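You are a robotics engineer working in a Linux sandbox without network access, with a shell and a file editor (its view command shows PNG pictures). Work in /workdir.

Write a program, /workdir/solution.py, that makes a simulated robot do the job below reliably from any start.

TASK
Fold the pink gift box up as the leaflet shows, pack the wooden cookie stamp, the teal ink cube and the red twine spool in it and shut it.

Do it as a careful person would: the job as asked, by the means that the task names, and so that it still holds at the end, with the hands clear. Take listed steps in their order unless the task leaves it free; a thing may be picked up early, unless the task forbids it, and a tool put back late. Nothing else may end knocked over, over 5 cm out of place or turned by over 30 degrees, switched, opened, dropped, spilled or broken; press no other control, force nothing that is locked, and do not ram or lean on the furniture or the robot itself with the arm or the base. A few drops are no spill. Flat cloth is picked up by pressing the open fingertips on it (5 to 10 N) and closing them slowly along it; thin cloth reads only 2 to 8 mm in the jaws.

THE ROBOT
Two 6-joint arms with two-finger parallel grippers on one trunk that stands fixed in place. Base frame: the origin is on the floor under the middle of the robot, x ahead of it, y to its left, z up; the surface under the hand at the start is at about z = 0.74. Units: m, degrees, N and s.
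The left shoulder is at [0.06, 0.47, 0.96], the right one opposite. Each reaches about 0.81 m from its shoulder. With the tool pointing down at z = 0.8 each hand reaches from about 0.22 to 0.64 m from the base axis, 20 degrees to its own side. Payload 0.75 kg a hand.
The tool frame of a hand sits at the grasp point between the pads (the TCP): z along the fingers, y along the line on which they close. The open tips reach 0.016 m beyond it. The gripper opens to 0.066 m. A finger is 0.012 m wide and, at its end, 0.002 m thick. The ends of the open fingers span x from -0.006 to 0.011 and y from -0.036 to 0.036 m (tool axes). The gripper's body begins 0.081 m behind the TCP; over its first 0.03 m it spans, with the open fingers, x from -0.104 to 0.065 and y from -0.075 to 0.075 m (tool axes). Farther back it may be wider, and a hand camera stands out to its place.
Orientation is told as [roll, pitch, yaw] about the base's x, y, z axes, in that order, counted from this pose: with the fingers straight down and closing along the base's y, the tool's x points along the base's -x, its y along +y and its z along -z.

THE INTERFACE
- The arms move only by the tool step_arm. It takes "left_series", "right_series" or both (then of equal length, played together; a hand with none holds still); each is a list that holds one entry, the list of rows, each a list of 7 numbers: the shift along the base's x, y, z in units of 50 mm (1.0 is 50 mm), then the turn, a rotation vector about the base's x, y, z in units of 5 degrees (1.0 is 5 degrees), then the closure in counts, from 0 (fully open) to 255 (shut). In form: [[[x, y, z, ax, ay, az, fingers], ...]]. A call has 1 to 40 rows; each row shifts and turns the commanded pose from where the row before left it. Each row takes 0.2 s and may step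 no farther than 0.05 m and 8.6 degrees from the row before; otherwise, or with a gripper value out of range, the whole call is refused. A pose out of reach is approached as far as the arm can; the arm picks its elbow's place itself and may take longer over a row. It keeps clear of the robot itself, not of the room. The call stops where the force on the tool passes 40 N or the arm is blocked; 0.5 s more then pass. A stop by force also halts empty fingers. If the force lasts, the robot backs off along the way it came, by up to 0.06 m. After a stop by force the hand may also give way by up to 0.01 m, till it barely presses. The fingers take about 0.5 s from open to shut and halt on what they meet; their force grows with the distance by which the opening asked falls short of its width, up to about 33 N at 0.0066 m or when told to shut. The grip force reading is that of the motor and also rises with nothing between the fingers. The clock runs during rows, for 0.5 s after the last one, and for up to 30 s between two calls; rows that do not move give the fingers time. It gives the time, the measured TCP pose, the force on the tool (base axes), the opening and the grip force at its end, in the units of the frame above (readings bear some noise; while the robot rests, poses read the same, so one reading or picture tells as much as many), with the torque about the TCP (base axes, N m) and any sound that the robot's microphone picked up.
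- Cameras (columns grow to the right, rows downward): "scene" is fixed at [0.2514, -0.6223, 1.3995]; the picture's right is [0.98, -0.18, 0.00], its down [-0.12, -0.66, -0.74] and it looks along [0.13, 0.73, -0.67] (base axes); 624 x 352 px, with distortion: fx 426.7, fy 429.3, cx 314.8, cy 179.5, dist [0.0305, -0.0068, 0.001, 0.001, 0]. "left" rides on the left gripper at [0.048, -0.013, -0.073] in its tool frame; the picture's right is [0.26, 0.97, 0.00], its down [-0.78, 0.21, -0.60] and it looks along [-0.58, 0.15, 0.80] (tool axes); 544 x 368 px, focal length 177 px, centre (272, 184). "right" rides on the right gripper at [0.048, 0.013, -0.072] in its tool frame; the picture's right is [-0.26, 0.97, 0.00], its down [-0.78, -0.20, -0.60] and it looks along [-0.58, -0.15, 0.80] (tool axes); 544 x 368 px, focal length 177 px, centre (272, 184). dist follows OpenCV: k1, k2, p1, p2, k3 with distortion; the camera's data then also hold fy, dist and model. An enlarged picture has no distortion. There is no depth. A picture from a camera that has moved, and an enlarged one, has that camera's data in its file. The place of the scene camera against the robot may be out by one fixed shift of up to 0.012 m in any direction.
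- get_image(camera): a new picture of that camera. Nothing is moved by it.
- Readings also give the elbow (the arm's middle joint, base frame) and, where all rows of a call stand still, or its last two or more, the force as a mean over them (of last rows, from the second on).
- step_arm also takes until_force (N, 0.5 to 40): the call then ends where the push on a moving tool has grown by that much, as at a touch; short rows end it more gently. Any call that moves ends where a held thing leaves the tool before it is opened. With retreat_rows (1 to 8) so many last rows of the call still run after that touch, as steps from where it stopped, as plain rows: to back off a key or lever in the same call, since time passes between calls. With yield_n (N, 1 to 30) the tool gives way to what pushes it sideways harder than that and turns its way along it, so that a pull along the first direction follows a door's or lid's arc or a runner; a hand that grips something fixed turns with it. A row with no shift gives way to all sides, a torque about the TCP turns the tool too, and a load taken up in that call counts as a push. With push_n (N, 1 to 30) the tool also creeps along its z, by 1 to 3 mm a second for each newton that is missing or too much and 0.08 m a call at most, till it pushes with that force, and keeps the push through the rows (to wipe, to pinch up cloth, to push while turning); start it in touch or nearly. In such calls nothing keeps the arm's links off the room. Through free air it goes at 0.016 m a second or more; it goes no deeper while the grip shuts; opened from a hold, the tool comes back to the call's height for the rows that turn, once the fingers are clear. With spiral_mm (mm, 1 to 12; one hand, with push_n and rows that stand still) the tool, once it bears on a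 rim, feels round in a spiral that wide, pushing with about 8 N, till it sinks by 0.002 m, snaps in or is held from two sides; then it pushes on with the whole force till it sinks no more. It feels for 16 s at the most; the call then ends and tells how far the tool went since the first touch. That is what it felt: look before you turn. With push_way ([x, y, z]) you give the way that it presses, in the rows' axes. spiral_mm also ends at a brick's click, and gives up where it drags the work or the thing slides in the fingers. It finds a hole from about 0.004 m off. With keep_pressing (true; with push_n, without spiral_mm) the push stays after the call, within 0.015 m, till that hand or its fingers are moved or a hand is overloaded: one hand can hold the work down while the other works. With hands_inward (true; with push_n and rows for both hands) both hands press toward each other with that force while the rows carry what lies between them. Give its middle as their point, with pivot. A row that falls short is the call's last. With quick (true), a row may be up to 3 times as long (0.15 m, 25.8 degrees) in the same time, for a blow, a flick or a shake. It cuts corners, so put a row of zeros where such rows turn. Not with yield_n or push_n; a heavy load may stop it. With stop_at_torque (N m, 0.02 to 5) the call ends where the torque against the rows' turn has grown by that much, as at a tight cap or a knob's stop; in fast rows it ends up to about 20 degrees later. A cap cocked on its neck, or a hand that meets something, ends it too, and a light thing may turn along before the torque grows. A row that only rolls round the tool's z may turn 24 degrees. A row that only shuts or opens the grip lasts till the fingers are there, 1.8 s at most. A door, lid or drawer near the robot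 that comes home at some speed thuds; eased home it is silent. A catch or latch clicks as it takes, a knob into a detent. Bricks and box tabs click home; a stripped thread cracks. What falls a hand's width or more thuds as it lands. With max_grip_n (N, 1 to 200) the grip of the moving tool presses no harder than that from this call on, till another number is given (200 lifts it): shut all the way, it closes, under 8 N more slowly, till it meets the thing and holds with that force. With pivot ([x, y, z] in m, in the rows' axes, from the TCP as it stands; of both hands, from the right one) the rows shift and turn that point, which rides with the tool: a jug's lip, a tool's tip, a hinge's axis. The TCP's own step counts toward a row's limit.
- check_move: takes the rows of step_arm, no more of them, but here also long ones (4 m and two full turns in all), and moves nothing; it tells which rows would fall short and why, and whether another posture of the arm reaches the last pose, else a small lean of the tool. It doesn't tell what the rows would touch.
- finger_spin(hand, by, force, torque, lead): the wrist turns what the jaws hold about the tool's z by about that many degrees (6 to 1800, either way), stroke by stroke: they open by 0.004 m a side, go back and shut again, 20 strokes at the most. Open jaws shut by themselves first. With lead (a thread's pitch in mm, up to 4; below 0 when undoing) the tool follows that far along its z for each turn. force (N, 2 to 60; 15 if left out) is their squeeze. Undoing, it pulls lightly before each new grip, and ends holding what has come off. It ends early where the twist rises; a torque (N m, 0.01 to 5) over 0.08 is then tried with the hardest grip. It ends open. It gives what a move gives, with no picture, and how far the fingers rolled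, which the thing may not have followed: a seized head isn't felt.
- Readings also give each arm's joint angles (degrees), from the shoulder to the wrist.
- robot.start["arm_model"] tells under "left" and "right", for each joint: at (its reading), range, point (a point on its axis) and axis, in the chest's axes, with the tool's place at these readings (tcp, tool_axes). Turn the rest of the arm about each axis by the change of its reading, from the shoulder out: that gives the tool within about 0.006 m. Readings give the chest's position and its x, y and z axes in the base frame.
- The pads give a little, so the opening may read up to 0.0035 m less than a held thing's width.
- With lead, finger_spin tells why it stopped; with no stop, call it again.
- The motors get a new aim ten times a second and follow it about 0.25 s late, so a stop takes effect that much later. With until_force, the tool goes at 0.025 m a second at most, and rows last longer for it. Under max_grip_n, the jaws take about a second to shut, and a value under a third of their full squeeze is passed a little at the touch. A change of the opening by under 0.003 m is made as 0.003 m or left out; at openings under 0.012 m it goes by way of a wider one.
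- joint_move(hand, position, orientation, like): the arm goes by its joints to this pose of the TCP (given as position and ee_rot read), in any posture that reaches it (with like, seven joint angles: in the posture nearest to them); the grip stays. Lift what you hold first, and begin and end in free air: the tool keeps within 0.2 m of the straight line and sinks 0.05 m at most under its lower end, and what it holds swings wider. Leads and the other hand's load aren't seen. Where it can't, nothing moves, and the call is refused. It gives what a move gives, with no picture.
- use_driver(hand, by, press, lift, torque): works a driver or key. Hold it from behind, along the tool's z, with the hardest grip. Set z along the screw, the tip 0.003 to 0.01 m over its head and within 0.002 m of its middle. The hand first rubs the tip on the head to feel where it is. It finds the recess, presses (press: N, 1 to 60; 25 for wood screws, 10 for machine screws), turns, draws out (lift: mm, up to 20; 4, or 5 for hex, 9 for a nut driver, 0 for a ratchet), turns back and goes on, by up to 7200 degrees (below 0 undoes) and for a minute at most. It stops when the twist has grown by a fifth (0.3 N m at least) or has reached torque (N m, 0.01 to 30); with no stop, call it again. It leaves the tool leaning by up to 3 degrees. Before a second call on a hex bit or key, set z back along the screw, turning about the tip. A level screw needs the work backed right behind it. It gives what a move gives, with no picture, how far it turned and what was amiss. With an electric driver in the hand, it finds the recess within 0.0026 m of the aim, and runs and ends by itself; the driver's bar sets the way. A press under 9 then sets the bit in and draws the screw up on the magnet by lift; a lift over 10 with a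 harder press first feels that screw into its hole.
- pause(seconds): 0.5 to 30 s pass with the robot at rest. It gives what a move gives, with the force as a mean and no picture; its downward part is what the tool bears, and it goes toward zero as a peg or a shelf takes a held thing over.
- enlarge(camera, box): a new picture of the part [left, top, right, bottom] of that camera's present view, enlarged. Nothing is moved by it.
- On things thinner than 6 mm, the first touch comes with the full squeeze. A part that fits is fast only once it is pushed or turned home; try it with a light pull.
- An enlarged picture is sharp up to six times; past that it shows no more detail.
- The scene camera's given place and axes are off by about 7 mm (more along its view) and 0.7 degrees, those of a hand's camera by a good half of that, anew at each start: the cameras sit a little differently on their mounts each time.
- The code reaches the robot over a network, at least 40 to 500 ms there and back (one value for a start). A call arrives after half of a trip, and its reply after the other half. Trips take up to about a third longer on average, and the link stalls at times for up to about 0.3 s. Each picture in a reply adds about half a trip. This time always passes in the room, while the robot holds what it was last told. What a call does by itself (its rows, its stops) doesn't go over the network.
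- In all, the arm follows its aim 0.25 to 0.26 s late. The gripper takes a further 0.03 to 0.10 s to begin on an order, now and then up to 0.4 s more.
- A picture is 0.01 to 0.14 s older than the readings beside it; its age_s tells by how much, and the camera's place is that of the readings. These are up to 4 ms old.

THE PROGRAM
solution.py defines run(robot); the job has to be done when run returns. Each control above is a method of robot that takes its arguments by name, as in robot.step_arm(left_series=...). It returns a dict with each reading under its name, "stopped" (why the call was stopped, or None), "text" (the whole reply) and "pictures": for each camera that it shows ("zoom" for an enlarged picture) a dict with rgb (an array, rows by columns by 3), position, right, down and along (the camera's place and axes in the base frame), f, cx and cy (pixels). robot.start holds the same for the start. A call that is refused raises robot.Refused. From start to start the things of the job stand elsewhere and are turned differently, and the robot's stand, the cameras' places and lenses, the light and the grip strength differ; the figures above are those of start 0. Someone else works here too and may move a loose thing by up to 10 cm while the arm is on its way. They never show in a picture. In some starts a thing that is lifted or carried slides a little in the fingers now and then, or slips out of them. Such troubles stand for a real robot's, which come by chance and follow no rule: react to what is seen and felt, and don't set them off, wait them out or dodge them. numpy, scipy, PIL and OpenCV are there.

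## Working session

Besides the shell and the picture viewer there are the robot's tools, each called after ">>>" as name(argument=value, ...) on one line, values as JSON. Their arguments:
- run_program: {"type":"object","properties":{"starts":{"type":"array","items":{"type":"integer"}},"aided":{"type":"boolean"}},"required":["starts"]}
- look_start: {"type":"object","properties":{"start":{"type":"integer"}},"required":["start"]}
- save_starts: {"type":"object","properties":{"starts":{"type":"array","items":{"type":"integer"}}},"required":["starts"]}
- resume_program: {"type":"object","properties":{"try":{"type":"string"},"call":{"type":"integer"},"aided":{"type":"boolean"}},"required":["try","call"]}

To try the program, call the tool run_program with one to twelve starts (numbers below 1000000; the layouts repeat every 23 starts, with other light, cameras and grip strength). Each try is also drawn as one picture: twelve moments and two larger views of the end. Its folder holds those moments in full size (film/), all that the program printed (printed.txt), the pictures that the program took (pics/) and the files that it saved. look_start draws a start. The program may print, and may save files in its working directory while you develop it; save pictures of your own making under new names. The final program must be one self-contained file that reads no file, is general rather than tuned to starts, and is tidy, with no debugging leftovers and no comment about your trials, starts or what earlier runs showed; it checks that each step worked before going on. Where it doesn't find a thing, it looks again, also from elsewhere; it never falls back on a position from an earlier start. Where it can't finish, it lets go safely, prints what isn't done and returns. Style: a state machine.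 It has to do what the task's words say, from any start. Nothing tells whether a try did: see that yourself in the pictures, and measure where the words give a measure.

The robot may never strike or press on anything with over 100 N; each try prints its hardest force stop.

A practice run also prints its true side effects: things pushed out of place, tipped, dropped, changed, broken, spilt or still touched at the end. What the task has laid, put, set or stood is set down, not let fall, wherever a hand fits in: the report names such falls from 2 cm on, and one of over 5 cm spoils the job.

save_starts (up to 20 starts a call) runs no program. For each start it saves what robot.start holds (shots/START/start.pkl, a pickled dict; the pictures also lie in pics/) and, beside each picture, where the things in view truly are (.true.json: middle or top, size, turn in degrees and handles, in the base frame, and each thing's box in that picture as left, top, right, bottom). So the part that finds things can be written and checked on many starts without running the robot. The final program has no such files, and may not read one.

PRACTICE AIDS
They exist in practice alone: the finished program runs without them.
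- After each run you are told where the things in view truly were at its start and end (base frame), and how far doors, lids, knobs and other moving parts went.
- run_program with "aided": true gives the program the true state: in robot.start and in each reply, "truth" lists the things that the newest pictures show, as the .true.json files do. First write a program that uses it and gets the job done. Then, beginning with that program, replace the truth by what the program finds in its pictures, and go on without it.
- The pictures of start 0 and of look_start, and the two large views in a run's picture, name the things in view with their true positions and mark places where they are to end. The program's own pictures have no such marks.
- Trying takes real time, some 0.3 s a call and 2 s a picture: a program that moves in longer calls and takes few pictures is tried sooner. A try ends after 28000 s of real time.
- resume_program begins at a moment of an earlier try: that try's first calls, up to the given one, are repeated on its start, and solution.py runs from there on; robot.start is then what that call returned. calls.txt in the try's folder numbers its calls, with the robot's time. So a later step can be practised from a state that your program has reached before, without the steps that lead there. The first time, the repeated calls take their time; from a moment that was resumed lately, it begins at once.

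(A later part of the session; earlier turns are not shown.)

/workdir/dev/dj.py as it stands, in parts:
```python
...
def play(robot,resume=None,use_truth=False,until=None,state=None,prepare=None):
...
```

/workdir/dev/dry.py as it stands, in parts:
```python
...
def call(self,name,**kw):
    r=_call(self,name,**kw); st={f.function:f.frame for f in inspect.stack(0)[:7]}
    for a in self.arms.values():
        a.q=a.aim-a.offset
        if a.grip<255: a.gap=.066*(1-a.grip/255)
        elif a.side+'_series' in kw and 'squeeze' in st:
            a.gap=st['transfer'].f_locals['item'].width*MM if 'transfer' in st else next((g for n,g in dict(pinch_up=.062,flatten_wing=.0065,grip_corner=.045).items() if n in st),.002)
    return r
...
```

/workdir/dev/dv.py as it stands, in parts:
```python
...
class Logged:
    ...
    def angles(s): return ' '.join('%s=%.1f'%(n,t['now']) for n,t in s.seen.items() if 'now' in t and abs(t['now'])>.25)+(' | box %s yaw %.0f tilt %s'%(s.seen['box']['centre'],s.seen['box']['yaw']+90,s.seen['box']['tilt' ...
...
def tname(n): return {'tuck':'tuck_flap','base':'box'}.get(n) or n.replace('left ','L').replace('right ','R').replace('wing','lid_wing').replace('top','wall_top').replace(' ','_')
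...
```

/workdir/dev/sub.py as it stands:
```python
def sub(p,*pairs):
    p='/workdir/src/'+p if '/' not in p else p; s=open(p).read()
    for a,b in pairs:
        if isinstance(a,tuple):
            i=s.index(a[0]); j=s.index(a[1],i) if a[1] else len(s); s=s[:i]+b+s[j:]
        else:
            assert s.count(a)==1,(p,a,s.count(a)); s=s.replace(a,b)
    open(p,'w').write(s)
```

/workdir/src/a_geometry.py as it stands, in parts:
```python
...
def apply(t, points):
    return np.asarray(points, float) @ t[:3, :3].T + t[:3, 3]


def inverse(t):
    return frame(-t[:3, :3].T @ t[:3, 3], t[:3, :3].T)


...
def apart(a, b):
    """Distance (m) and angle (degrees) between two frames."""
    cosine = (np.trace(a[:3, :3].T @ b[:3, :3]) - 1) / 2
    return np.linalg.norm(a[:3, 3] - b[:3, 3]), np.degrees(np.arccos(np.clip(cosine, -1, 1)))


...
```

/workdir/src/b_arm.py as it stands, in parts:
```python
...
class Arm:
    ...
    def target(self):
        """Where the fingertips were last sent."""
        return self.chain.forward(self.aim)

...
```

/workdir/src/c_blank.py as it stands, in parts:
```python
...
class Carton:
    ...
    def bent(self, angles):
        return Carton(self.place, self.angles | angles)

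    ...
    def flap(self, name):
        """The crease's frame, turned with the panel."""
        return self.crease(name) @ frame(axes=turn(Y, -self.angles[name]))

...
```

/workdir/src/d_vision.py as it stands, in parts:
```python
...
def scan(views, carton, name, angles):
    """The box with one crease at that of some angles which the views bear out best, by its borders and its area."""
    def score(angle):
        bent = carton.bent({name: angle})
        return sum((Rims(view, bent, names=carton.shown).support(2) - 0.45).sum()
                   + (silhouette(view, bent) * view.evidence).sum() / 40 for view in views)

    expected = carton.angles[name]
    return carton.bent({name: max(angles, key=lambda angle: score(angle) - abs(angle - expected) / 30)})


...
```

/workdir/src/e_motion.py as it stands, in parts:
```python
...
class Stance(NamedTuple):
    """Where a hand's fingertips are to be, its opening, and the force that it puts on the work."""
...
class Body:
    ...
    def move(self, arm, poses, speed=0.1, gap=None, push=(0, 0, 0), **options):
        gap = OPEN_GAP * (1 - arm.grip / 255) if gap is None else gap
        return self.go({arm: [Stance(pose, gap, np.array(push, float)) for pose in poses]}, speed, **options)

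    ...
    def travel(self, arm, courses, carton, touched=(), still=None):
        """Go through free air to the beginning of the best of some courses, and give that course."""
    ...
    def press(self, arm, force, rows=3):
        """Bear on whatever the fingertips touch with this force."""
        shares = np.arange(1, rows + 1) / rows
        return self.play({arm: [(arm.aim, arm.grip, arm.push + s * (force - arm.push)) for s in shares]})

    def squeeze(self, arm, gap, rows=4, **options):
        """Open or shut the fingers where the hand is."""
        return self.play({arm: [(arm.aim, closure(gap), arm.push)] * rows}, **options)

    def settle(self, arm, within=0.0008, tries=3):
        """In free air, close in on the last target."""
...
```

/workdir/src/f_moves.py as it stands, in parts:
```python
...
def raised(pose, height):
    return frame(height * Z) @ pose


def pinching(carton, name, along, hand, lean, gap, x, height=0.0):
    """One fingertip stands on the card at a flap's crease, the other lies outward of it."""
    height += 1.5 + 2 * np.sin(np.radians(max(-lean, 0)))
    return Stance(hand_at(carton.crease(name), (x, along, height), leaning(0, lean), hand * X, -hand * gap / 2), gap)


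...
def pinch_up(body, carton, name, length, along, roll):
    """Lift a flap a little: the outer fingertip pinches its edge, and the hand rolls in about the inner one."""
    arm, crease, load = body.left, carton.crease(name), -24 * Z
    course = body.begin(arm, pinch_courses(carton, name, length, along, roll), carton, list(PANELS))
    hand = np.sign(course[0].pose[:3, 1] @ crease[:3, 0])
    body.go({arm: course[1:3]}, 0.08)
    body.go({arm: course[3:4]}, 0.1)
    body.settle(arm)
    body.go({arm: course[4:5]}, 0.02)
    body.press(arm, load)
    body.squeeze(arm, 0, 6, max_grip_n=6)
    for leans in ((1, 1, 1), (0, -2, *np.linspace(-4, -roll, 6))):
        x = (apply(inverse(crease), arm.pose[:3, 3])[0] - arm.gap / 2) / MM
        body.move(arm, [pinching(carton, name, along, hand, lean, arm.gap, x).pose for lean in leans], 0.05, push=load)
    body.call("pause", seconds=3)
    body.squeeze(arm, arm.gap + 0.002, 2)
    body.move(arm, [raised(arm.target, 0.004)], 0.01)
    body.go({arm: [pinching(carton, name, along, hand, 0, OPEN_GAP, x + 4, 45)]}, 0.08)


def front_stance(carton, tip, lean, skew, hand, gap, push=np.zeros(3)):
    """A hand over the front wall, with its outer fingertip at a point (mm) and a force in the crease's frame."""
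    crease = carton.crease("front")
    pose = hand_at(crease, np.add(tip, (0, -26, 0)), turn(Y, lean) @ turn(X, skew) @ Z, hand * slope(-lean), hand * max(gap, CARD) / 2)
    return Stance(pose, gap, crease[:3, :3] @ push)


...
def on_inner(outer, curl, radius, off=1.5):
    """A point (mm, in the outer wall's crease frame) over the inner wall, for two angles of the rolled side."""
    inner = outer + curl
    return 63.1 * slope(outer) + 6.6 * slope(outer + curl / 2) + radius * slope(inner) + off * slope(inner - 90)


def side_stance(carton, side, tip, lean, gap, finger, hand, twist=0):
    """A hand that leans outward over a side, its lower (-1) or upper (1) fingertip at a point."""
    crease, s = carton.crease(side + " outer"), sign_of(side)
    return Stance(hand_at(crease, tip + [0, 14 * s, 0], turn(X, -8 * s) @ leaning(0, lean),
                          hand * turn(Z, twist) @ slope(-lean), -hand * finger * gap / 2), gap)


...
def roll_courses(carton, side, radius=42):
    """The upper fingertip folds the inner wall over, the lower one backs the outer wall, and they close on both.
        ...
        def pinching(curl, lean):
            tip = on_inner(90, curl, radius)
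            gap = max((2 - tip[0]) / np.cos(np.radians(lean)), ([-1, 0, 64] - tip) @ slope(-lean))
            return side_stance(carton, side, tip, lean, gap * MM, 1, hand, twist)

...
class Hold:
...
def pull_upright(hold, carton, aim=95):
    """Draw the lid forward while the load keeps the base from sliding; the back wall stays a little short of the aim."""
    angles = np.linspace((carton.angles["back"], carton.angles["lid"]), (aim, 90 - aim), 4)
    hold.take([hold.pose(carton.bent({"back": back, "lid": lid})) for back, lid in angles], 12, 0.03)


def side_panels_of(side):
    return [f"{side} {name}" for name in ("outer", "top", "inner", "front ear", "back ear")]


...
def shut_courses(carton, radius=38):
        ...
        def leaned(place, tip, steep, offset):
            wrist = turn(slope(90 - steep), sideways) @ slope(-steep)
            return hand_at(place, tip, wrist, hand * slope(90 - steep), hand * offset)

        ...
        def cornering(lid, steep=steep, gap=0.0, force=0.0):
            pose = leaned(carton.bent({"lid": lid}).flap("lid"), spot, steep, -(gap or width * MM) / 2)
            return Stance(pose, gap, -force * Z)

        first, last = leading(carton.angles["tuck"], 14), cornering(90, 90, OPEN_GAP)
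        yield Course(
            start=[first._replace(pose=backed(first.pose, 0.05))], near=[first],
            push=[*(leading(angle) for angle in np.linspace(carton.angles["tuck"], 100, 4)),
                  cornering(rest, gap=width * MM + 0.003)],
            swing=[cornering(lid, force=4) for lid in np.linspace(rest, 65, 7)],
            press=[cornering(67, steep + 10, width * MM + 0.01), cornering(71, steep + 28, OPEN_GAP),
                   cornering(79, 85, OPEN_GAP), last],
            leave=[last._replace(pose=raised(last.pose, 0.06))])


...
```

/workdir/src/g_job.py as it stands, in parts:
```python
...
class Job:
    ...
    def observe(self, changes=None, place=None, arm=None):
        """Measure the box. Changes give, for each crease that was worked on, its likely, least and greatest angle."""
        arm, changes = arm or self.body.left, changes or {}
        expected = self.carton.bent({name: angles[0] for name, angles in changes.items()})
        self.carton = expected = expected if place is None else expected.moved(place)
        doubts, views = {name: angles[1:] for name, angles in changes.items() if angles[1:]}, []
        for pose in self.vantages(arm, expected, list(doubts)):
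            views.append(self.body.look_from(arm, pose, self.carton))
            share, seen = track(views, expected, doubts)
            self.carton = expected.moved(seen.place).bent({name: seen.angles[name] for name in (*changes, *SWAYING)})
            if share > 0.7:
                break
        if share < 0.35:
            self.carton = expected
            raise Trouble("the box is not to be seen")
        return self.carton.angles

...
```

View /workdir/tmp/a.png

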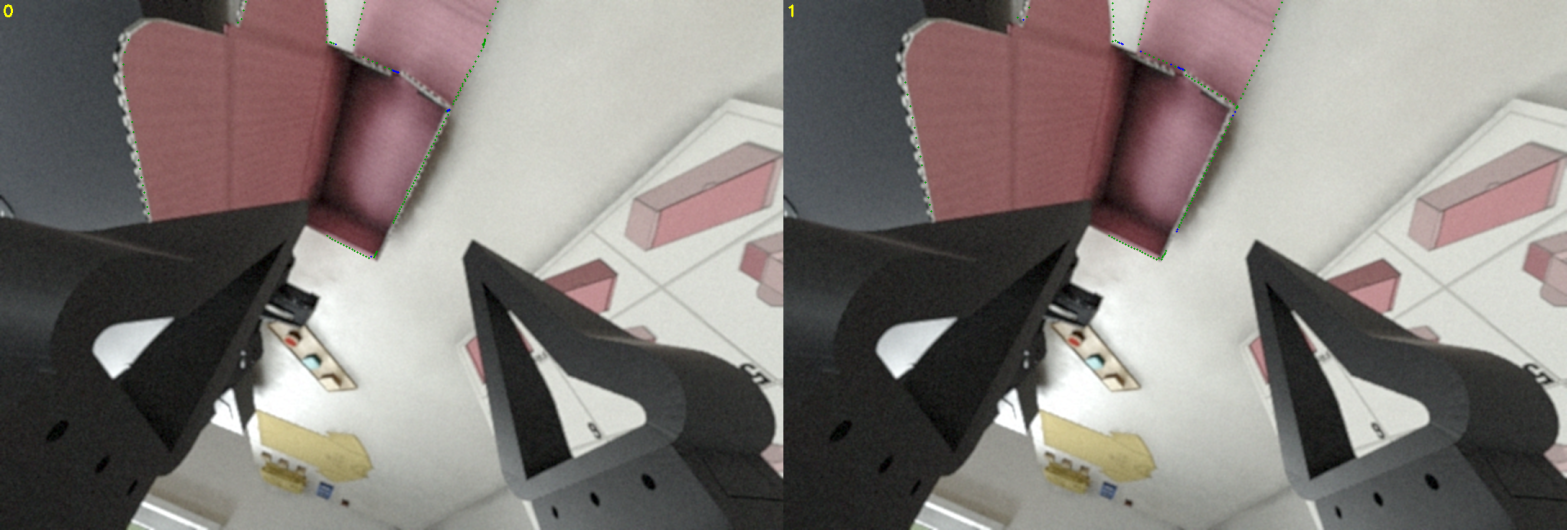

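```bash
cd /workdir; python3 - <<'E'
import sys; sys.path.insert(0,'dev')
from sub import sub
sub('src/f_moves.py',
(('    body.squeeze(arm, 0, 6, max_grip_n=6)\n','def front_stance'),'''    body.squeeze(arm, course[0].gap - 0.012 - (62.7 - length) * MM, 6, max_grip_n=6)
    gap = arm.gap
    x = (apply(inverse(crease), arm.pose[:3, 3])[0] - gap / 2) / MM
    rolling = [pinching(carton, name, along, hand, -lean, gap, x).pose for lean in (0, 2, *np.linspace(4, roll, 6))]
    body.move(arm, rolling, 0.05, push=load)
    body.call("pause", seconds=3)
    body.move(arm, rolling[-2:-5:-1], 0.05, push=load / 3)
    body.squeeze(arm, OPEN_GAP, 3)
    body.move(arm, [raised(arm.target, 0.003), pinching(carton, name, along, hand, 0, OPEN_GAP, x + 4, 45).pose])


'''),
('course[0].gap - 0.012 - (62.7 - length) * MM','(length - 9) * MM'),
('''            pose = leaned(carton.bent({"lid": lid}).flap("lid"), spot, steep, -(gap or width * MM) / 2)''',
'''            back = np.interp(lid, (rest, 70), (carton.angles["back"], 90))
            pose = leaned(carton.bent({"back": back, "lid": lid}).flap("lid"), spot, steep, -(gap or width * MM) / 2)'''),
('np.linspace(rest, 65, 7)','np.linspace(rest, 70, 7)'),
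('''cornering(67, steep + 10, width * MM + 0.01), cornering(71, steep + 28, OPEN_GAP),
                   cornering(79, 85, OPEN_GAP), last]''','''cornering(71, steep + 18, width * MM + 0.008), cornering(74, steep + 34, OPEN_GAP),
                   cornering(80, 87, OPEN_GAP), last]'''))
sub('src/g_job.py',('''            if share > 0.7:
                break''','''            if share > 0.7 and all(abs(seen.angles[name] - expected.angles[name]) < 25 for name in doubts):
                break'''))
sub('src/d_vision.py',('abs(angle - expected) / 30','abs(angle - expected) / 15'))
E
cat > dev/rollx.py <<'E'
import sys,os; sys.path.insert(0,'/workdir/dev')
import dv
from dj import *
def note(body,tag):
    T=body.robot.seen; a=body.left
    print(tag,*['%.1f'%(T[tname(n)]['now']) for n in('left top','left inner') if tname(n) in T],'F%.0f'%a.force[2],'g%.1f'%(a.gap*1e3),'z%.1f/%.1f'%((a.pose[2,3]-TABLE)*1e3,(a.target[2,3]-TABLE)*1e3),'t%d'%T['box']['tilt'] if 'box' in T and T['box']['tilt'] else '')
def experiment(robot,resume,seat):
    def roll_side(body, carton, side):
        arm, clicks = body.left, body.clicks
        course = body.travel(arm, roll_courses(carton, side), carton, side_panels_of(side))
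        body.go({arm: course.near}, 0.06)
        body.settle(arm)
        body.go({arm: course.push + course.fold}, 0.04, max_grip_n=200); note(body,'fold')
        hand,twist=min(product((1,-1),(0,7,-7)),key=lambda o:apart(side_stance(carton,side,on_inner(90,180,42),-2,course.seat[0].gap,1,*o).pose,course.seat[0].pose)[1])
        def at(lean,d=41):
            l=np.radians(-lean); gap=(9.5+d*np.sin(abs(l)))/np.cos(l)
            return side_stance(carton,side,np.array([-8,0,63.1-d*np.cos(l)-gap*np.sin(l)]),lean,gap*MM,1,hand,twist).pose
        seat(body,arm,course,at,lambda: body.clicks>=clicks+2)
        body.press(arm, 0 * Z)
        body.squeeze(arm, 0.035, 3,max_grip_n=200); note(body,'open')
        raise KeyboardInterrupt
    dv.roll_side=roll_side
    try: play(robot,resume=resume)
    except KeyboardInterrupt: pass
E
cat > solution.py <<'E'
import sys; sys.path.insert(0,'/workdir/dev')
from rollx import *
def seat(body,arm,course,at,done):
    body.go({arm: course.close}, 0.03); note(body,'close')
    for d,force in ((26,14),(26,22),(18,22),(41,32)):
        body.go({arm:[Stance(at(-2,d),0.016)]},0.03); note(body,'up')
        body.squeeze(arm, 0, 5); note(body,'grip')
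        body.press(arm,-force*Z); note(body,'press')
        for lean in (-7,-12,-17):
            body.go({arm:[Stance(at(lean,d),0,-force*Z)]},.02); note(body,'  %d'%lean)
            if done(): return
        body.press(arm,-3*Z); body.squeeze(arm,.028,3)
def run(robot): experiment(robot,('75.5',284),seat)
E
```

```text
(no output)
```

>>> resume_program(try="075_start5", call=284, aided=true)

```text
start 5: the program ran to its end; ended at 685 s after 41 calls; force stops 0; side effects: gift box lid is still touched; gift box left inner is still touched; gift box right dust is still touched; picture: runs/076_start5/film.png
truly, at the start (base frame, m): pink gift box middle [0.431, 0.269, 0.741], turned -88.0 degrees; wooden cookie stamp middle [0.358, -0.082, 0.753], turned -109.0 degrees; pink gift box inside top [0.435, 0.27, 0.743], turned -88.0 degrees; teal ink cube middle [0.429, -0.106, 0.753], turned -109.0 degrees; red twine spool middle [0.5, -0.13, 0.753], turned -109.0 degrees; pink gift box front wall middle [0.341, 0.266, 0.741], turned to 0.0 degrees (shut 90.0, open 0.0); pink gift box left front ear middle [0.338, 0.382, 0.741], turned to -0.0 degrees (shut 90.0, open 0.0); pink gift box right front ear middle [0.346, 0.15, 0.741], turned to -0.0 degrees (shut 90.0, open 0.0); pink gift box left outer wall middle [0.426, 0.394, 0.741], turned to -0.0 degrees (shut 90.0, open 0.0); narrow kit tray middle [0.429, -0.106, 0.745], turned -109.0 degrees; pink gift box right outer wall middle [0.436, 0.145, 0.741], turned to -0.0 degrees (shut 90.0, open 0.0); pink gift box left wall top middle [0.425, 0.429, 0.741], turned to 0.0 degrees (shut 90.0, open 0.0); pink gift box back wall middle [0.522, 0.273, 0.741], turned to -0.0 degrees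 (shut 90.0, open 0.0); pink gift box right wall top middle [0.437, 0.11, 0.741], turned to 0.0 degrees (shut 90.0, open 0.0); pink gift box left back ear middle [0.516, 0.389, 0.741], turned to 0.0 degrees (shut 90.0, open 0.0); pink gift box left inner wall middle [0.424, 0.463, 0.741], turned to 0.0 degrees (shut 90.0, open 0.0)
truly, at the end (base frame, m): pink gift box middle [0.349, 0.249, 0.742], turned -153.0 degrees; pink gift box inside top [0.351, 0.245, 0.744], turned -153.0 degrees; pink gift box left outer wall middle [0.432, 0.292, 0.775], turned to 89.8 degrees (shut 90.0, open 0.0); pink gift box left inner wall middle [0.424, 0.287, 0.779], turned to 112.6 degrees (shut 90.0, open 0.0); pink gift box left front ear middle [0.414, 0.32, 0.774], turned to 89.6 degrees (shut 90.0, open 0.0); pink gift box left wall top middle [0.429, 0.29, 0.808], turned to 61.1 degrees (shut 90.0, open 0.0); pink gift box right lid wing middle [0.281, 0.148, 0.862], turned to -0.3 degrees (shut 90.0, open 0.0); pink gift box left back ear middle [0.444, 0.261, 0.773], turned to 89.6 degrees (shut 90.0, open 0.0); pink gift box lid middle [0.375, 0.197, 0.863], turned to -0.7 degrees (shut 90.0, open 0.0); pink gift box right back ear middle [0.273, 0.143, 0.771], turned to -1.3 degrees (shut 90.0, open 0.0); pink gift box front wall middle [0.322, 0.302, 0.774], turned to 89.2 degrees (shut 90.0, open 0.0); pink gift box left lid wing middle [0.469, 0.244, 0.865], turned to -2.9 degrees (shut 90.0, open 0.0); pink gift box back wall middle [0.376, 0.197, 0.774], turned to 90.8 degrees (shut 90.0, open 0.0); pink gift box tuck flap middle [0.374, 0.197, 0.948], turned to 0.3 degrees (shut 90.0, open 0.0); pink gift box right outer wall middle [0.238, 0.192, 0.742], turned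 to 0.8 degrees (shut 90.0, open 0.0); pink gift box right wall top middle [0.207, 0.176, 0.742], turned to 1.2 degrees (shut 90.0, open 0.0)
truly, parts that move: pink gift box front wall turns from 90 (shut) to 0 (open) degrees: 0 at the start, 0 to 151.8 on the way, 89.2 at the end; pink gift box left front ear turns from 90 (shut) to 0 (open) degrees: -0 at the start, -42.4 to 137.1 on the way, 89.6 at the end; pink gift box right front ear turns from 90 (shut) to 0 (open) degrees: -0 at the start, -21.6 to 1.3 on the way, -21.5 at the end; pink gift box left outer wall turns from 90 (shut) to 0 (open) degrees: -0 at the start, -2.6 to 91.1 on the way, 89.8 at the end; pink gift box right outer wall turns from 90 (shut) to 0 (open) degrees: -0 at the start, -0.1 to 2.5 on the way, 0.8 at the end; pink gift box left wall top turns from 90 (shut) to 0 (open) degrees: 0 at the start, 0 to 71.2 on the way, 61.1 at the end; pink gift box back wall turns from 90 (shut) to 0 (open) degrees: -0 at the start, -0.1 to 92.6 on the way, 90.8 at the end; pink gift box right wall top turns from 90 (shut) to 0 (open) degrees: 0 at the start, -0.3 to 1.2 on the way, 1.2 at the end
[284 614s] roll_side
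fold 71.2 77.7 F-1 g35.5 z38.8/37.2 t1
  [289] row 5 (left hand): the held thing left the tool
close 68.4 111.6 F12 g10.7 z32.6/23.6 t1
up 61.9 110.2 F-7 g15.5 z38.8/38.5 t1
grip 62.2 117.5 F-2 g9.6 z40.2/38.5 t1
press 62.2 117.5 F9 g9.6 z39.7/38.5 t1
  -7 62.6 117.2 F2 g10.0 z38.7/38.1 t1
  -12 63.0 116.7 F3 g11.8 z38.5/37.7 t1
  -17 63.4 116.4 F4 g14.4 z38.1/37.3 t1
up 60.3 114.6 F3 g14.8 z40.7/38.5 t1
grip 61.7 118.0 F2 g9.6 z40.7/38.5 t1
press 61.4 118.2 F13 g9.2 z39.9/38.5 
  -7 61.5 118.1 F6 g10.0 z39.0/38.1 
  -12 61.9 117.8 F8 g11.8 z38.9/37.7 
  -17 62.1 117.6 F9 g14.4 z38.5/37.3 
up 56.6 110.2 F0 g16.3 z47.7/46.5 t1
grip 59.9 119.7 F1 g9.2 z48.3/46.5 t1
press 59.8 119.8 F12 g9.2 z46.6/46.5 
  -7 60.3 119.3 F6 g10.0 z46.1/46.1 
  -12 60.6 119.0 F6 g11.5 z45.7/45.7 
  -17 60.8 118.8 F7 g12.9 z45.2/45.2 
up 60.1 113.8 F2 g16.6 z26.4/23.5 t1
grip 62.0 117.7 F2 g9.6 z26.4/23.5 t1
press 62.2 117.6 F18 g9.2 z24.9/23.5 
  -7 62.5 117.2 F12 g10.4 z24.4/23.1 
  -12 63.0 116.8 F14 g13.3 z24.3/22.7 
  -17 63.6 116.2 F15 g17.0 z23.8/22.3 
open 61.1 112.6 F-3 g34.8 z26.8/22.3 t1
[325 685s] end, real 167s
```

```bash
cd /workdir
cat > solution.py <<'E'
import sys; sys.path.insert(0,'/workdir/dev')
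from rollx import *
def seat(body,arm,course,at,done):
    body.go({arm: course.close}, 0.03); note(body,'close')
    for gap,grip in ((.016,8),(.020,200),(.013,200)):
        body.go({arm:[Stance(at(-2,26),gap)]},0.03,max_grip_n=200); note(body,'up')
        for d in (34,42):
            body.go({arm:[Stance(at(-2,d),gap)]},0.02); note(body,' down')
        body.squeeze(arm, 0, 6,max_grip_n=grip); note(body,'grip')
        for lean in (-9,-17):
            body.go({arm:[Stance(at(lean,42),0,-24*Z)]},.02); note(body,'  %d'%lean)
            if done(): return
        body.press(arm,-3*Z); body.squeeze(arm,.028,3)
def run(robot): experiment(robot,('75.5',284),seat)
E
```

```text
(no output)
```

>>> resume_program(try="075_start5", call=284, aided=true)

```text
start 5: the program ran to its end; ended at 679 s after 34 calls; force stops 0; side effects: gift box lid is still touched; gift box left inner is still touched; gift box right dust is still touched; picture: runs/077_start5/film.png
truly, at the start (base frame, m): pink gift box middle [0.431, 0.269, 0.741], turned -88.0 degrees; wooden cookie stamp middle [0.358, -0.082, 0.753], turned -109.0 degrees; pink gift box inside top [0.435, 0.27, 0.743], turned -88.0 degrees; teal ink cube middle [0.429, -0.106, 0.753], turned -109.0 degrees; red twine spool middle [0.5, -0.13, 0.753], turned -109.0 degrees; pink gift box front wall middle [0.341, 0.266, 0.741], turned to 0.0 degrees (shut 90.0, open 0.0); pink gift box left front ear middle [0.338, 0.382, 0.741], turned to -0.0 degrees (shut 90.0, open 0.0); pink gift box right front ear middle [0.346, 0.15, 0.741], turned to -0.0 degrees (shut 90.0, open 0.0); pink gift box left outer wall middle [0.426, 0.394, 0.741], turned to -0.0 degrees (shut 90.0, open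 0.0); narrow kit tray middle [0.429, -0.106, 0.745], turned -109.0 degrees; pink gift box right outer wall middle [0.436, 0.145, 0.741], turned to -0.0 degrees (shut 90.0, open 0.0); pink gift box left wall top middle [0.425, 0.429, 0.741], turned to 0.0 degrees (shut 90.0, open 0.0); pink gift box back wall middle [0.522, 0.273, 0.741], turned to -0.0 degrees (shut 90.0, open 0.0); pink gift box right wall top middle [0.437, 0.11, 0.741], turned to 0.0 degrees (shut 90.0, open 0.0); pink gift box left back ear middle [0.516, 0.389, 0.741], turned to 0.0 degrees (shut 90.0, open 0.0); pink gift box left inner wall middle [0.424, 0.463, 0.741], turned to 0.0 degrees (shut 90.0, open 0.0)
truly, at the end (base frame, m): pink gift box middle [0.351, 0.248, 0.743], turned -153.0 degrees; pink gift box inside top [0.353, 0.245, 0.744], turned -153.0 degrees; pink gift box left outer wall middle [0.435, 0.29, 0.775], turned to 89.8 degrees (shut 90.0, open 0.0); pink gift box left inner wall middle [0.426, 0.286, 0.779], turned to 112.3 degrees (shut 90.0, open 0.0); pink gift box left front ear middle [0.417, 0.318, 0.774], turned to 89.6 degrees (shut 90.0, open 0.0); pink gift box left wall top middle [0.431, 0.288, 0.808], turned to 60.9 degrees (shut 90.0, open 0.0); pink gift box right lid wing middle [0.282, 0.149, 0.862], turned to 0.5 degrees (shut 90.0, open 0.0); pink gift box left back ear middle [0.446, 0.26, 0.774], turned to 89.6 degrees (shut 90.0, open 0.0); pink gift box lid middle [0.376, 0.196, 0.863], turned to -0.2 degrees (shut 90.0, open 0.0); pink gift box right back ear middle [0.274, 0.143, 0.771], turned to -1.3 degrees (shut 90.0, open 0.0); pink gift box front wall middle [0.324, 0.301, 0.774], turned to 89.2 degrees (shut 90.0, open 0.0); pink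 gift box back wall middle [0.377, 0.196, 0.774], turned to 90.6 degrees (shut 90.0, open 0.0); pink gift box left lid wing middle [0.471, 0.242, 0.865], turned to -2.9 degrees (shut 90.0, open 0.0); pink gift box tuck flap middle [0.375, 0.196, 0.948], turned to 0.3 degrees (shut 90.0, open 0.0); pink gift box right outer wall middle [0.24, 0.192, 0.742], turned to 0.8 degrees (shut 90.0, open 0.0); pink gift box right wall top middle [0.208, 0.177, 0.742], turned to 1.2 degrees (shut 90.0, open 0.0)
truly, parts that move: pink gift box front wall turns from 90 (shut) to 0 (open) degrees: 0 at the start, 0 to 90.1 on the way, 89.2 at the end; pink gift box left front ear turns from 90 (shut) to 0 (open) degrees: -0 at the start, -0 to 90 on the way, 89.6 at the end; pink gift box right front ear turns from 90 (shut) to 0 (open) degrees: -0 at the start, -21.5 to -0 on the way, -21.5 at the end; pink gift box left outer wall turns from 90 (shut) to 0 (open) degrees: -0 at the start, -0 to 90.4 on the way, 89.8 at the end; pink gift box right outer wall turns from 90 (shut) to 0 (open) degrees: -0 at the start, -0 to 1.4 on the way, 0.8 at the end; pink gift box left wall top turns from 90 (shut) to 0 (open) degrees: 0 at the start, 0 to 70.8 on the way, 60.9 at the end; pink gift box back wall turns from 90 (shut) to 0 (open) degrees: -0 at the start, -0 to 92.3 on the way, 90.6 at the end; pink gift box right wall top turns from 90 (shut) to 0 (open) degrees: 0 at the start, 0 to 1.2 on the way, 1.2 at the end
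[284 614s] roll_side
fold 70.8 78.8 F-0 g35.2 z38.4/37.2 t1
  [290] row 5 (left hand): the held thing left the tool
close 66.7 113.2 F7 g10.7 z27.4/23.6 t1
up 60.5 111.0 F-7 g15.9 z37.9/38.5 t1
 down 61.7 111.2 F4 g15.5 z33.3/30.5 t1
 down 62.8 111.4 F3 g15.5 z25.3/22.5 t1
grip 63.6 116.2 F4 g10.0 z24.7/22.5 t1
  -9 63.7 116.0 F10 g12.9 z18.8/22.0 
  -17 63.9 115.9 F5 g19.6 z17.2/21.3 
up 56.1 108.2 F1 g19.6 z38.9/38.5 t1
 down 58.4 109.7 F4 g19.6 z32.8/30.5 t1
 down 59.5 110.8 F4 g19.6 z25.1/22.5 t1
grip 62.8 116.9 F4 g9.6 z24.6/22.5 t1
  -9 63.4 116.4 F19 g11.1 z22.9/22.0 
  -17 64.1 115.7 F10 g17.0 z22.2/21.3 
up 59.9 118.4 F1 g11.5 z38.7/38.5 t2
 down 61.2 117.8 F3 g11.5 z33.2/30.5 t1
 down 61.7 117.5 F4 g11.5 z25.2/22.5 t1
grip 62.0 117.7 F6 g9.2 z24.7/22.5 t1
  -9 62.6 117.1 F19 g11.1 z23.0/22.0 
  -17 63.3 116.4 F9 g17.4 z22.5/21.3 
open 60.9 112.3 F-2 g34.8 z25.3/21.3 t1
[318 678s] end, real 163s
```

```bash
cd /workdir; cat > solution.py <<'E'
import sys; sys.path.insert(0,'/workdir/dev')
from rollx import *
def n2(body):
    T=body.robot.seen
    print('/'.join('%.0f'%T[tname(n)]['now'] if tname(n) in T else '?' for n in('left outer','left top','left inner')),end=' ')
def roll_side(body, carton, side):
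    arm=body.left
    course = body.travel(arm, roll_courses(carton, side), carton, side_panels_of(side))
    body.go({arm: course.near}, 0.06); body.settle(arm); n2(body)
    way=course.push+course.fold
    for part in (way,way[-2:2:-1],way[4:],course.close):
        for s in part: body.go({arm:[s]},.04,max_grip_n=200); n2(body)
        print()
    for l in body.robot.log[::-1]:
        for t in l[2].get('truth',[]):
            if any(k in t['name'] for k in('left wall top','left inner','left outer','left back ear','back wall')): print({k:v for k,v in t.items() if k not in('box','boxes')})
        break
    raise KeyboardInterrupt
dv.roll_side=roll_side
def run(robot):
    try: play(robot,resume=('75.5',284))
    except KeyboardInterrupt: pass
E
```

```text
(no output)
```

>>> resume_program(try="075_start5", call=284, aided=true)

```text
start 5: the program ran to its end; ended at 832 s after 147 calls; force stops 3, the hardest at 50 N; side effects: gift box left front ear is still touched; gift box lid is still touched; gift box left inner is still touched; gift box right dust is still touched; picture: runs/078_start5/film.png
truly, at the start (base frame, m): pink gift box middle [0.431, 0.269, 0.741], turned -88.0 degrees; wooden cookie stamp middle [0.358, -0.082, 0.753], turned -109.0 degrees; pink gift box inside top [0.435, 0.27, 0.743], turned -88.0 degrees; teal ink cube middle [0.429, -0.106, 0.753], turned -109.0 degrees; red twine spool middle [0.5, -0.13, 0.753], turned -109.0 degrees; pink gift box front wall middle [0.341, 0.266, 0.741], turned to 0.0 degrees (shut 90.0, open 0.0); pink gift box left front ear middle [0.338, 0.382, 0.741], turned to -0.0 degrees (shut 90.0, open 0.0); pink gift box right front ear middle [0.346, 0.15, 0.741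], turned to -0.0 degrees (shut 90.0, open 0.0); pink gift box left outer wall middle [0.426, 0.394, 0.741], turned to -0.0 degrees (shut 90.0, open 0.0); narrow kit tray middle [0.429, -0.106, 0.745], turned -109.0 degrees; pink gift box right outer wall middle [0.436, 0.145, 0.741], turned to -0.0 degrees (shut 90.0, open 0.0); pink gift box left wall top middle [0.425, 0.429, 0.741], turned to 0.0 degrees (shut 90.0, open 0.0); pink gift box back wall middle [0.522, 0.273, 0.741], turned to -0.0 degrees (shut 90.0, open 0.0); pink gift box right wall top middle [0.437, 0.11, 0.741], turned to 0.0 degrees (shut 90.0, open 0.0); pink gift box left back ear middle [0.516, 0.389, 0.741], turned to 0.0 degrees (shut 90.0, open 0.0); pink gift box left inner wall middle [0.424, 0.463, 0.741], turned to 0.0 degrees (shut 90.0, open 0.0)
truly, at the end (base frame, m): pink gift box middle [0.345, 0.248, 0.741], turned -152.0 degrees; pink gift box inside top [0.347, 0.245, 0.743], turned -152.0 degrees; pink gift box left inner wall middle [0.448, 0.303, 0.79], turned to 3.9 degrees (shut 90.0, open 0.0); pink gift box right lid wing middle [0.28, 0.148, 0.863], turned to -0.6 degrees (shut 90.0, open 0.0); pink gift box left front ear middle [0.412, 0.321, 0.772], turned to 83.2 degrees (shut 90.0, open 0.0); pink gift box left outer wall middle [0.452, 0.306, 0.756], turned to 27.9 degrees (shut 90.0, open 0.0); pink gift box left wall top middle [0.474, 0.317, 0.773], turned to 118.6 degrees (shut 90.0, open 0.0); pink gift box left back ear middle [0.44, 0.263, 0.771], turned to 88.1 degrees (shut 90.0, open 0.0); pink gift box lid middle [0.372, 0.198, 0.862], turned to -2.5 degrees (shut 90.0, open 0.0); pink gift box left lid wing middle [0.466, 0.247, 0.863], turned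 to -2.9 degrees (shut 90.0, open 0.0); pink gift box right back ear middle [0.271, 0.142, 0.772], turned to -1.2 degrees (shut 90.0, open 0.0); pink gift box back wall middle [0.373, 0.197, 0.773], turned to 92.2 degrees (shut 90.0, open 0.0); pink gift box tuck flap middle [0.372, 0.198, 0.947], turned to 0.3 degrees (shut 90.0, open 0.0); pink gift box front wall middle [0.317, 0.3, 0.773], turned to 89.7 degrees (shut 90.0, open 0.0); pink gift box right outer wall middle [0.235, 0.189, 0.742], turned to 0.5 degrees (shut 90.0, open 0.0); pink gift box right wall top middle [0.205, 0.173, 0.742], turned to 1.1 degrees (shut 90.0, open 0.0)
truly, parts that move: pink gift box front wall turns from 90 (shut) to 0 (open) degrees: 0 at the start, 0 to 90.1 on the way, 89.7 at the end; pink gift box left front ear turns from 90 (shut) to 0 (open) degrees: -0 at the start, -0 to 92.8 on the way, 83.2 at the end; pink gift box right front ear turns from 90 (shut) to 0 (open) degrees: -0 at the start, -21.5 to -0 on the way, -21.5 at the end; pink gift box left outer wall turns from 90 (shut) to 0 (open) degrees: -0 at the start, -0 to 90.4 on the way, 27.9 at the end; pink gift box right outer wall turns from 90 (shut) to 0 (open) degrees: -0 at the start, -0 to 1 on the way, 0.5 at the end; pink gift box left wall top turns from 90 (shut) to 0 (open) degrees: 0 at the start, 0 to 118.6 on the way, 118.6 at the end; pink gift box back wall turns from 90 (shut) to 0 (open) degrees: -0 at the start, -0 to 92.3 on the way, 92.2 at the end; pink gift box right wall top turns from 90 (shut) to 0 (open) degrees: 0 at the start, 0 to 1.2 on the way, 1.1 at the end
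left hand): the held thing left the tool
89/74/76 
90/70/69 89/65/63 87/61/59 87/56/55 86/52/50 76/50/48 56/43/41 51/43/40 
51/43/40 51/67/52 55/83/31 55/82/33 57/61/56 60/41/78 61/30/88   [319] row 2 (left hand): the force on the tool passed its limit at 48 N (the readings are from a
roll_side: a hand was stopped on its way
     Lfe=86 Lt=46 Li=47 |357 248 -62 tilt1 ~ 0.58 0.65 0.69 err -2.9 -0.5 0.0 Lfe86:-8 Lt46:-25 Li47:-46
[334 690s] roll_side
51/46/47 51/46/47 51/46/47 51/46/47 51/46/47 51/46/47 51/70/48 54/95/17 54/89/25 57/58/60 60/35/84   [350] row 2 (left hand): the force on the tool passed its limit at 48 N (the readings are from a
roll_side: a hand was stopped on its way
     Lt=49 |355 248 -62  ~ 0.58 0.66 0.71 err -2.4 -0.3 0.1 Lfe86:-8 Lt49:-28 Li47:-46
[365 737s] roll_side
51/49/47 51/49/47 51/49/47 51/49/47 51/49/47 51/50/47 50/72/45 53/98/15 54/85/29 57/55/63 59/33/86   [381] row 2 (left hand): the force on the tool passed its limit at 50 N (the readings are from a
roll_side: a hand was stopped on its way
     Lt=52 |354 249 -62 tilt1 ~ 0.58 0.67 0.71 err -3.0 -0.5 -0.0 Lfe86:-8 Lt52:-31 Li46:-45
[396 784s] roll_side
51/52/46 51/52/46 51/52/46 51/52/46 51/52/46 51/52/46 50/79/38 53/99/13 53/94/20 54/85/30 54/75/42 54/75/41 54/74/43 
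50/90/26 48/90/26 47/90/26 47/90/26 46/90/26 45/79/40 47/54/42 47/54/42 
47/55/42 47/78/41 49/95/20 49/92/24 50/90/25 51/79/38 51/76/41 51/68/50 
50/77/40 38/91/30 29/111/12 28/118/5 
{'name': 'pink gift box left inner wall', 'centre': [0.448, 0.303, 0.79], 'handles': [[0.43, 0.294, 0.802]], 'moves': 'turns', 'axis': [0.47, -0.88, 0.0], 'pivot': [0.472, 0.316, 0.775], 'now': 4.9, 'shut_open': [90.0, 0.0]}
{'name': 'pink gift box left outer wall', 'centre': [0.452, 0.306, 0.756], 'moves': 'turns', 'axis': [0.47, -0.88, 0.0], 'pivot': [0.428, 0.292, 0.741], 'now': 28.0, 'shut_open': [90.0, 0.0]}
{'name': 'pink gift box left wall top', 'centre': [0.474, 0.317, 0.773], 'moves': 'turns', 'axis': [0.47, -0.88, 0.0], 'pivot': [0.477, 0.319, 0.771], 'now': 117.7, 'shut_open': [90.0, 0.0]}
{'name': 'pink gift box left back ear', 'centre': [0.44, 0.263, 0.771], 'handles': [[0.431, 0.282, 0.766]], 'moves': 'turns', 'axis': [-0.02, 0.03, 1.0], 'pivot': [0.452, 0.24, 0.774], 'now': 88.1, 'shut_open': [90.0, 0.0]}
{'name': 'pink gift box back wall', 'centre': [0.373, 0.197, 0.773], 'moves': 'turns', 'axis': [-0.88, -0.47, 0.0], 'pivot': [0.373, 0.196, 0.741], 'now': 92.2, 'shut_open': [90.0, 0.0]}
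[431 832s] end, real 482s
```

```bash
cd /workdir
python3 - <<'E'
import sys; sys.path.insert(0,'dev')
from sub import sub
sub('/workdir/dev/rollx.py',("for n in('left top','left inner')","for n in('left top','left inner','front','back')"),
("    try: play(robot,resume=resume)","""    def prepare(J):
        J.body.job=J
        def stop(t): raise KeyboardInterrupt
        J.recover=stop
    try: play(robot,resume=resume,prepare=prepare)"""),
("    def roll_side(body, carton, side):\n","    def roll_side(body, carton, side):\n        if before: before(body)\n"),
("def experiment(robot,resume,seat):","def experiment(robot,resume,seat,before=None):"))
E
cat > solution.py <<'E'
import sys; sys.path.insert(0,'/workdir/dev')
from rollx import *
def seat(body,arm,course,at,done):
    J=body.job
    body.go({arm: course.close}, 0.03); note(body,'close')
    for B in (88,82,None):
        body.go({arm:[Stance(at(-2,41),.014)]},0.03); note(body,'loose')
        if B: pull_upright(J.hold,J.carton,B)
        else: body.press(body.right,0*Z); body.squeeze(body.right,.03,3)
        note(body,'holder %s'%B)
        body.squeeze(arm, 0, 6); note(body,'grip')
        for lean in (-9,-17):
            body.go({arm:[Stance(at(lean,42),0,-24*Z)]},.02); note(body,'  %d'%lean)
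            if done(): return
        body.press(arm,-3*Z); body.squeeze(arm,.024,3)
def run(robot): experiment(robot,('75.5',284),seat)
E
```

```text
(no output)
```

>>> resume_program(try="075_start5", call=284, aided=true)

```text
start 5: the program crashed; ended at 615 s after 0 calls; force stops 0; side effects: gift box lid is still touched; gift box right dust is still touched; picture: runs/079_start5/film.png
truly, at the start (base frame, m): pink gift box middle [0.431, 0.269, 0.741], turned -88.0 degrees; wooden cookie stamp middle [0.358, -0.082, 0.753], turned -109.0 degrees; pink gift box inside top [0.435, 0.27, 0.743], turned -88.0 degrees; teal ink cube middle [0.429, -0.106, 0.753], turned -109.0 degrees; red twine spool middle [0.5, -0.13, 0.753], turned -109.0 degrees; pink gift box front wall middle [0.341, 0.266, 0.741], turned to 0.0 degrees (shut 90.0, open 0.0); pink gift box left front ear middle [0.338, 0.382, 0.741], turned to -0.0 degrees (shut 90.0, open 0.0); pink gift box right front ear middle [0.346, 0.15, 0.741], turned to -0.0 degrees (shut 90.0, open 0.0); pink gift box left outer wall middle [0.426, 0.394, 0.741], turned to -0.0 degrees (shut 90.0, open 0.0); narrow kit tray middle [0.429, -0.106, 0.745], turned -109.0 degrees; pink gift box right outer wall middle [0.436, 0.145, 0.741], turned to -0.0 degrees (shut 90.0, open 0.0); pink gift box left wall top middle [0.425, 0.429, 0.741], turned to 0.0 degrees (shut 90.0, open 0.0); pink gift box back wall middle [0.522, 0.273, 0.741], turned to -0.0 degrees (shut 90.0, open 0.0); pink gift box right wall top middle [0.437, 0.11, 0.741], turned to 0.0 degrees (shut 90.0, open 0.0); pink gift box left back ear middle [0.516, 0.389, 0.741], turned to 0.0 degrees (shut 90.0,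 open 0.0); pink gift box left inner wall middle [0.424, 0.463, 0.741], turned to 0.0 degrees (shut 90.0, open 0.0)
truly, at the end (base frame, m): pink gift box middle [0.354, 0.246, 0.743], turned -153.0 degrees; pink gift box inside top [0.356, 0.242, 0.744], turned -153.0 degrees; pink gift box right lid wing middle [0.285, 0.147, 0.862], turned to -1.7 degrees (shut 90.0, open 0.0); pink gift box lid middle [0.378, 0.196, 0.863], turned to -1.3 degrees (shut 90.0, open 0.0); pink gift box right back ear middle [0.277, 0.141, 0.771], turned to -1.3 degrees (shut 90.0, open 0.0); pink gift box back wall middle [0.38, 0.194, 0.775], turned to 92.3 degrees (shut 90.0, open 0.0); pink gift box tuck flap middle [0.376, 0.197, 0.948], turned to 0.3 degrees (shut 90.0, open 0.0); pink gift box right outer wall middle [0.243, 0.189, 0.742], turned to 0.9 degrees (shut 90.0, open 0.0); pink gift box right wall top middle [0.212, 0.173, 0.742], turned to 1.2 degrees (shut 90.0, open 0.0); pink gift box right front ear middle [0.221, 0.254, 0.771], turned to -21.5 degrees (shut 90.0, open 0.0); pink gift box front wall middle [0.327, 0.298, 0.774], turned to 90.1 degrees (shut 90.0, open 0.0); pink gift box left lid wing middle [0.472, 0.243, 0.865], turned to -2.8 degrees (shut 90.0, open 0.0); pink gift box right inner wall middle [0.182, 0.157, 0.743], turned to 1.1 degrees (shut 90.0, open 0.0); pink gift box left back ear middle [0.449, 0.259, 0.773], turned to 89.4 degrees (shut 90.0, open 0.0); pink gift box left front ear middle [0.42, 0.317, 0.774], turned to 86.6 degrees (shut 90.0, open 0.0); pink gift box left outer wall middle [0.456, 0.298, 0.768], turned to 47.5 degrees (shut 90.0, open 0.0)
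truly, parts that move: pink gift box front wall turns from 90 (shut) to 0 (open) degrees: 0 at the start, 0 to 90.1 on the way, 90.1 at the end; pink gift box left front ear turns from 90 (shut) to 0 (open) degrees: -0 at the start, -0 to 86.6 on the way, 86.6 at the end; pink gift box right front ear turns from 90 (shut) to 0 (open) degrees: -0 at the start, -21.5 to -0 on the way, -21.5 at the end; pink gift box left outer wall turns from 90 (shut) to 0 (open) degrees: -0 at the start, -0 to 47.5 on the way, 47.5 at the end; pink gift box right outer wall turns from 90 (shut) to 0 (open) degrees: -0 at the start, -0 to 0.9 on the way, 0.9 at the end; pink gift box left wall top turns from 90 (shut) to 0 (open) degrees: 0 at the start, 0 to 0 on the way, 0 at the end; pink gift box back wall turns from 90 (shut) to 0 (open) degrees: -0 at the start, -0 to 92.3 on the way, 92.3 at the end; pink gift box right wall top turns from 90 (shut) to 0 (open) degrees: 0 at the start, 0 to 1.2 on the way, 1.2 at the end
[284 614s] end, real 0s
Traceback (most recent call last):
  File "solution.py", line 16, in run
    def run(robot): experiment(robot,('75.5',284),seat)
                    ~~~~~~~~~~^^^^^^^^^^^^^^^^^^^^^^^^^
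  File "/workdir/dev/rollx.py", line 28, in experiment
    try: play(robot,resume=resume,prepare=prepare)
         ~~~~^^^^^^^^^^^^^^^^^^^^^^^^^^^^^^^^^^^^^
  File "/workdir/dev/dj.py", line 67, in play
    try: J.run(first)
         ~~~~~^^^^^^^
  File "/workdir/src/g_job.py", line 39, in run
    state = self.step(state)
  File "/workdir/dev/dj.py", line 27, in step
    s.snaps[R.n]=pickle.dumps(({k:v for k,v in vars(s).items() if k not in('obs','snaps','use_truth','until','lenses')},state.__name__,R.T,[(a.side,i) for i,a in enumerate(s.lenses)]))
                 ~~~~~~~~~~~~^^^^^^^^^^^^^^^^^^^^^^^^^^^^^^^^^^^^^^^^^^^^^^^^^^^^^^^^^^^^^^^^^^^^^^^^^^^^^^^^^^^^^^^^^^^^^^^^^^^^^^^^^^^^^^^^^^^^^^^^^^^^^^^^^^^^^^^^^^^^^^^^^^^^^^^^^^^
AttributeError: Can't get local object 'experiment.<locals>.prepare.<locals>.stop'
```

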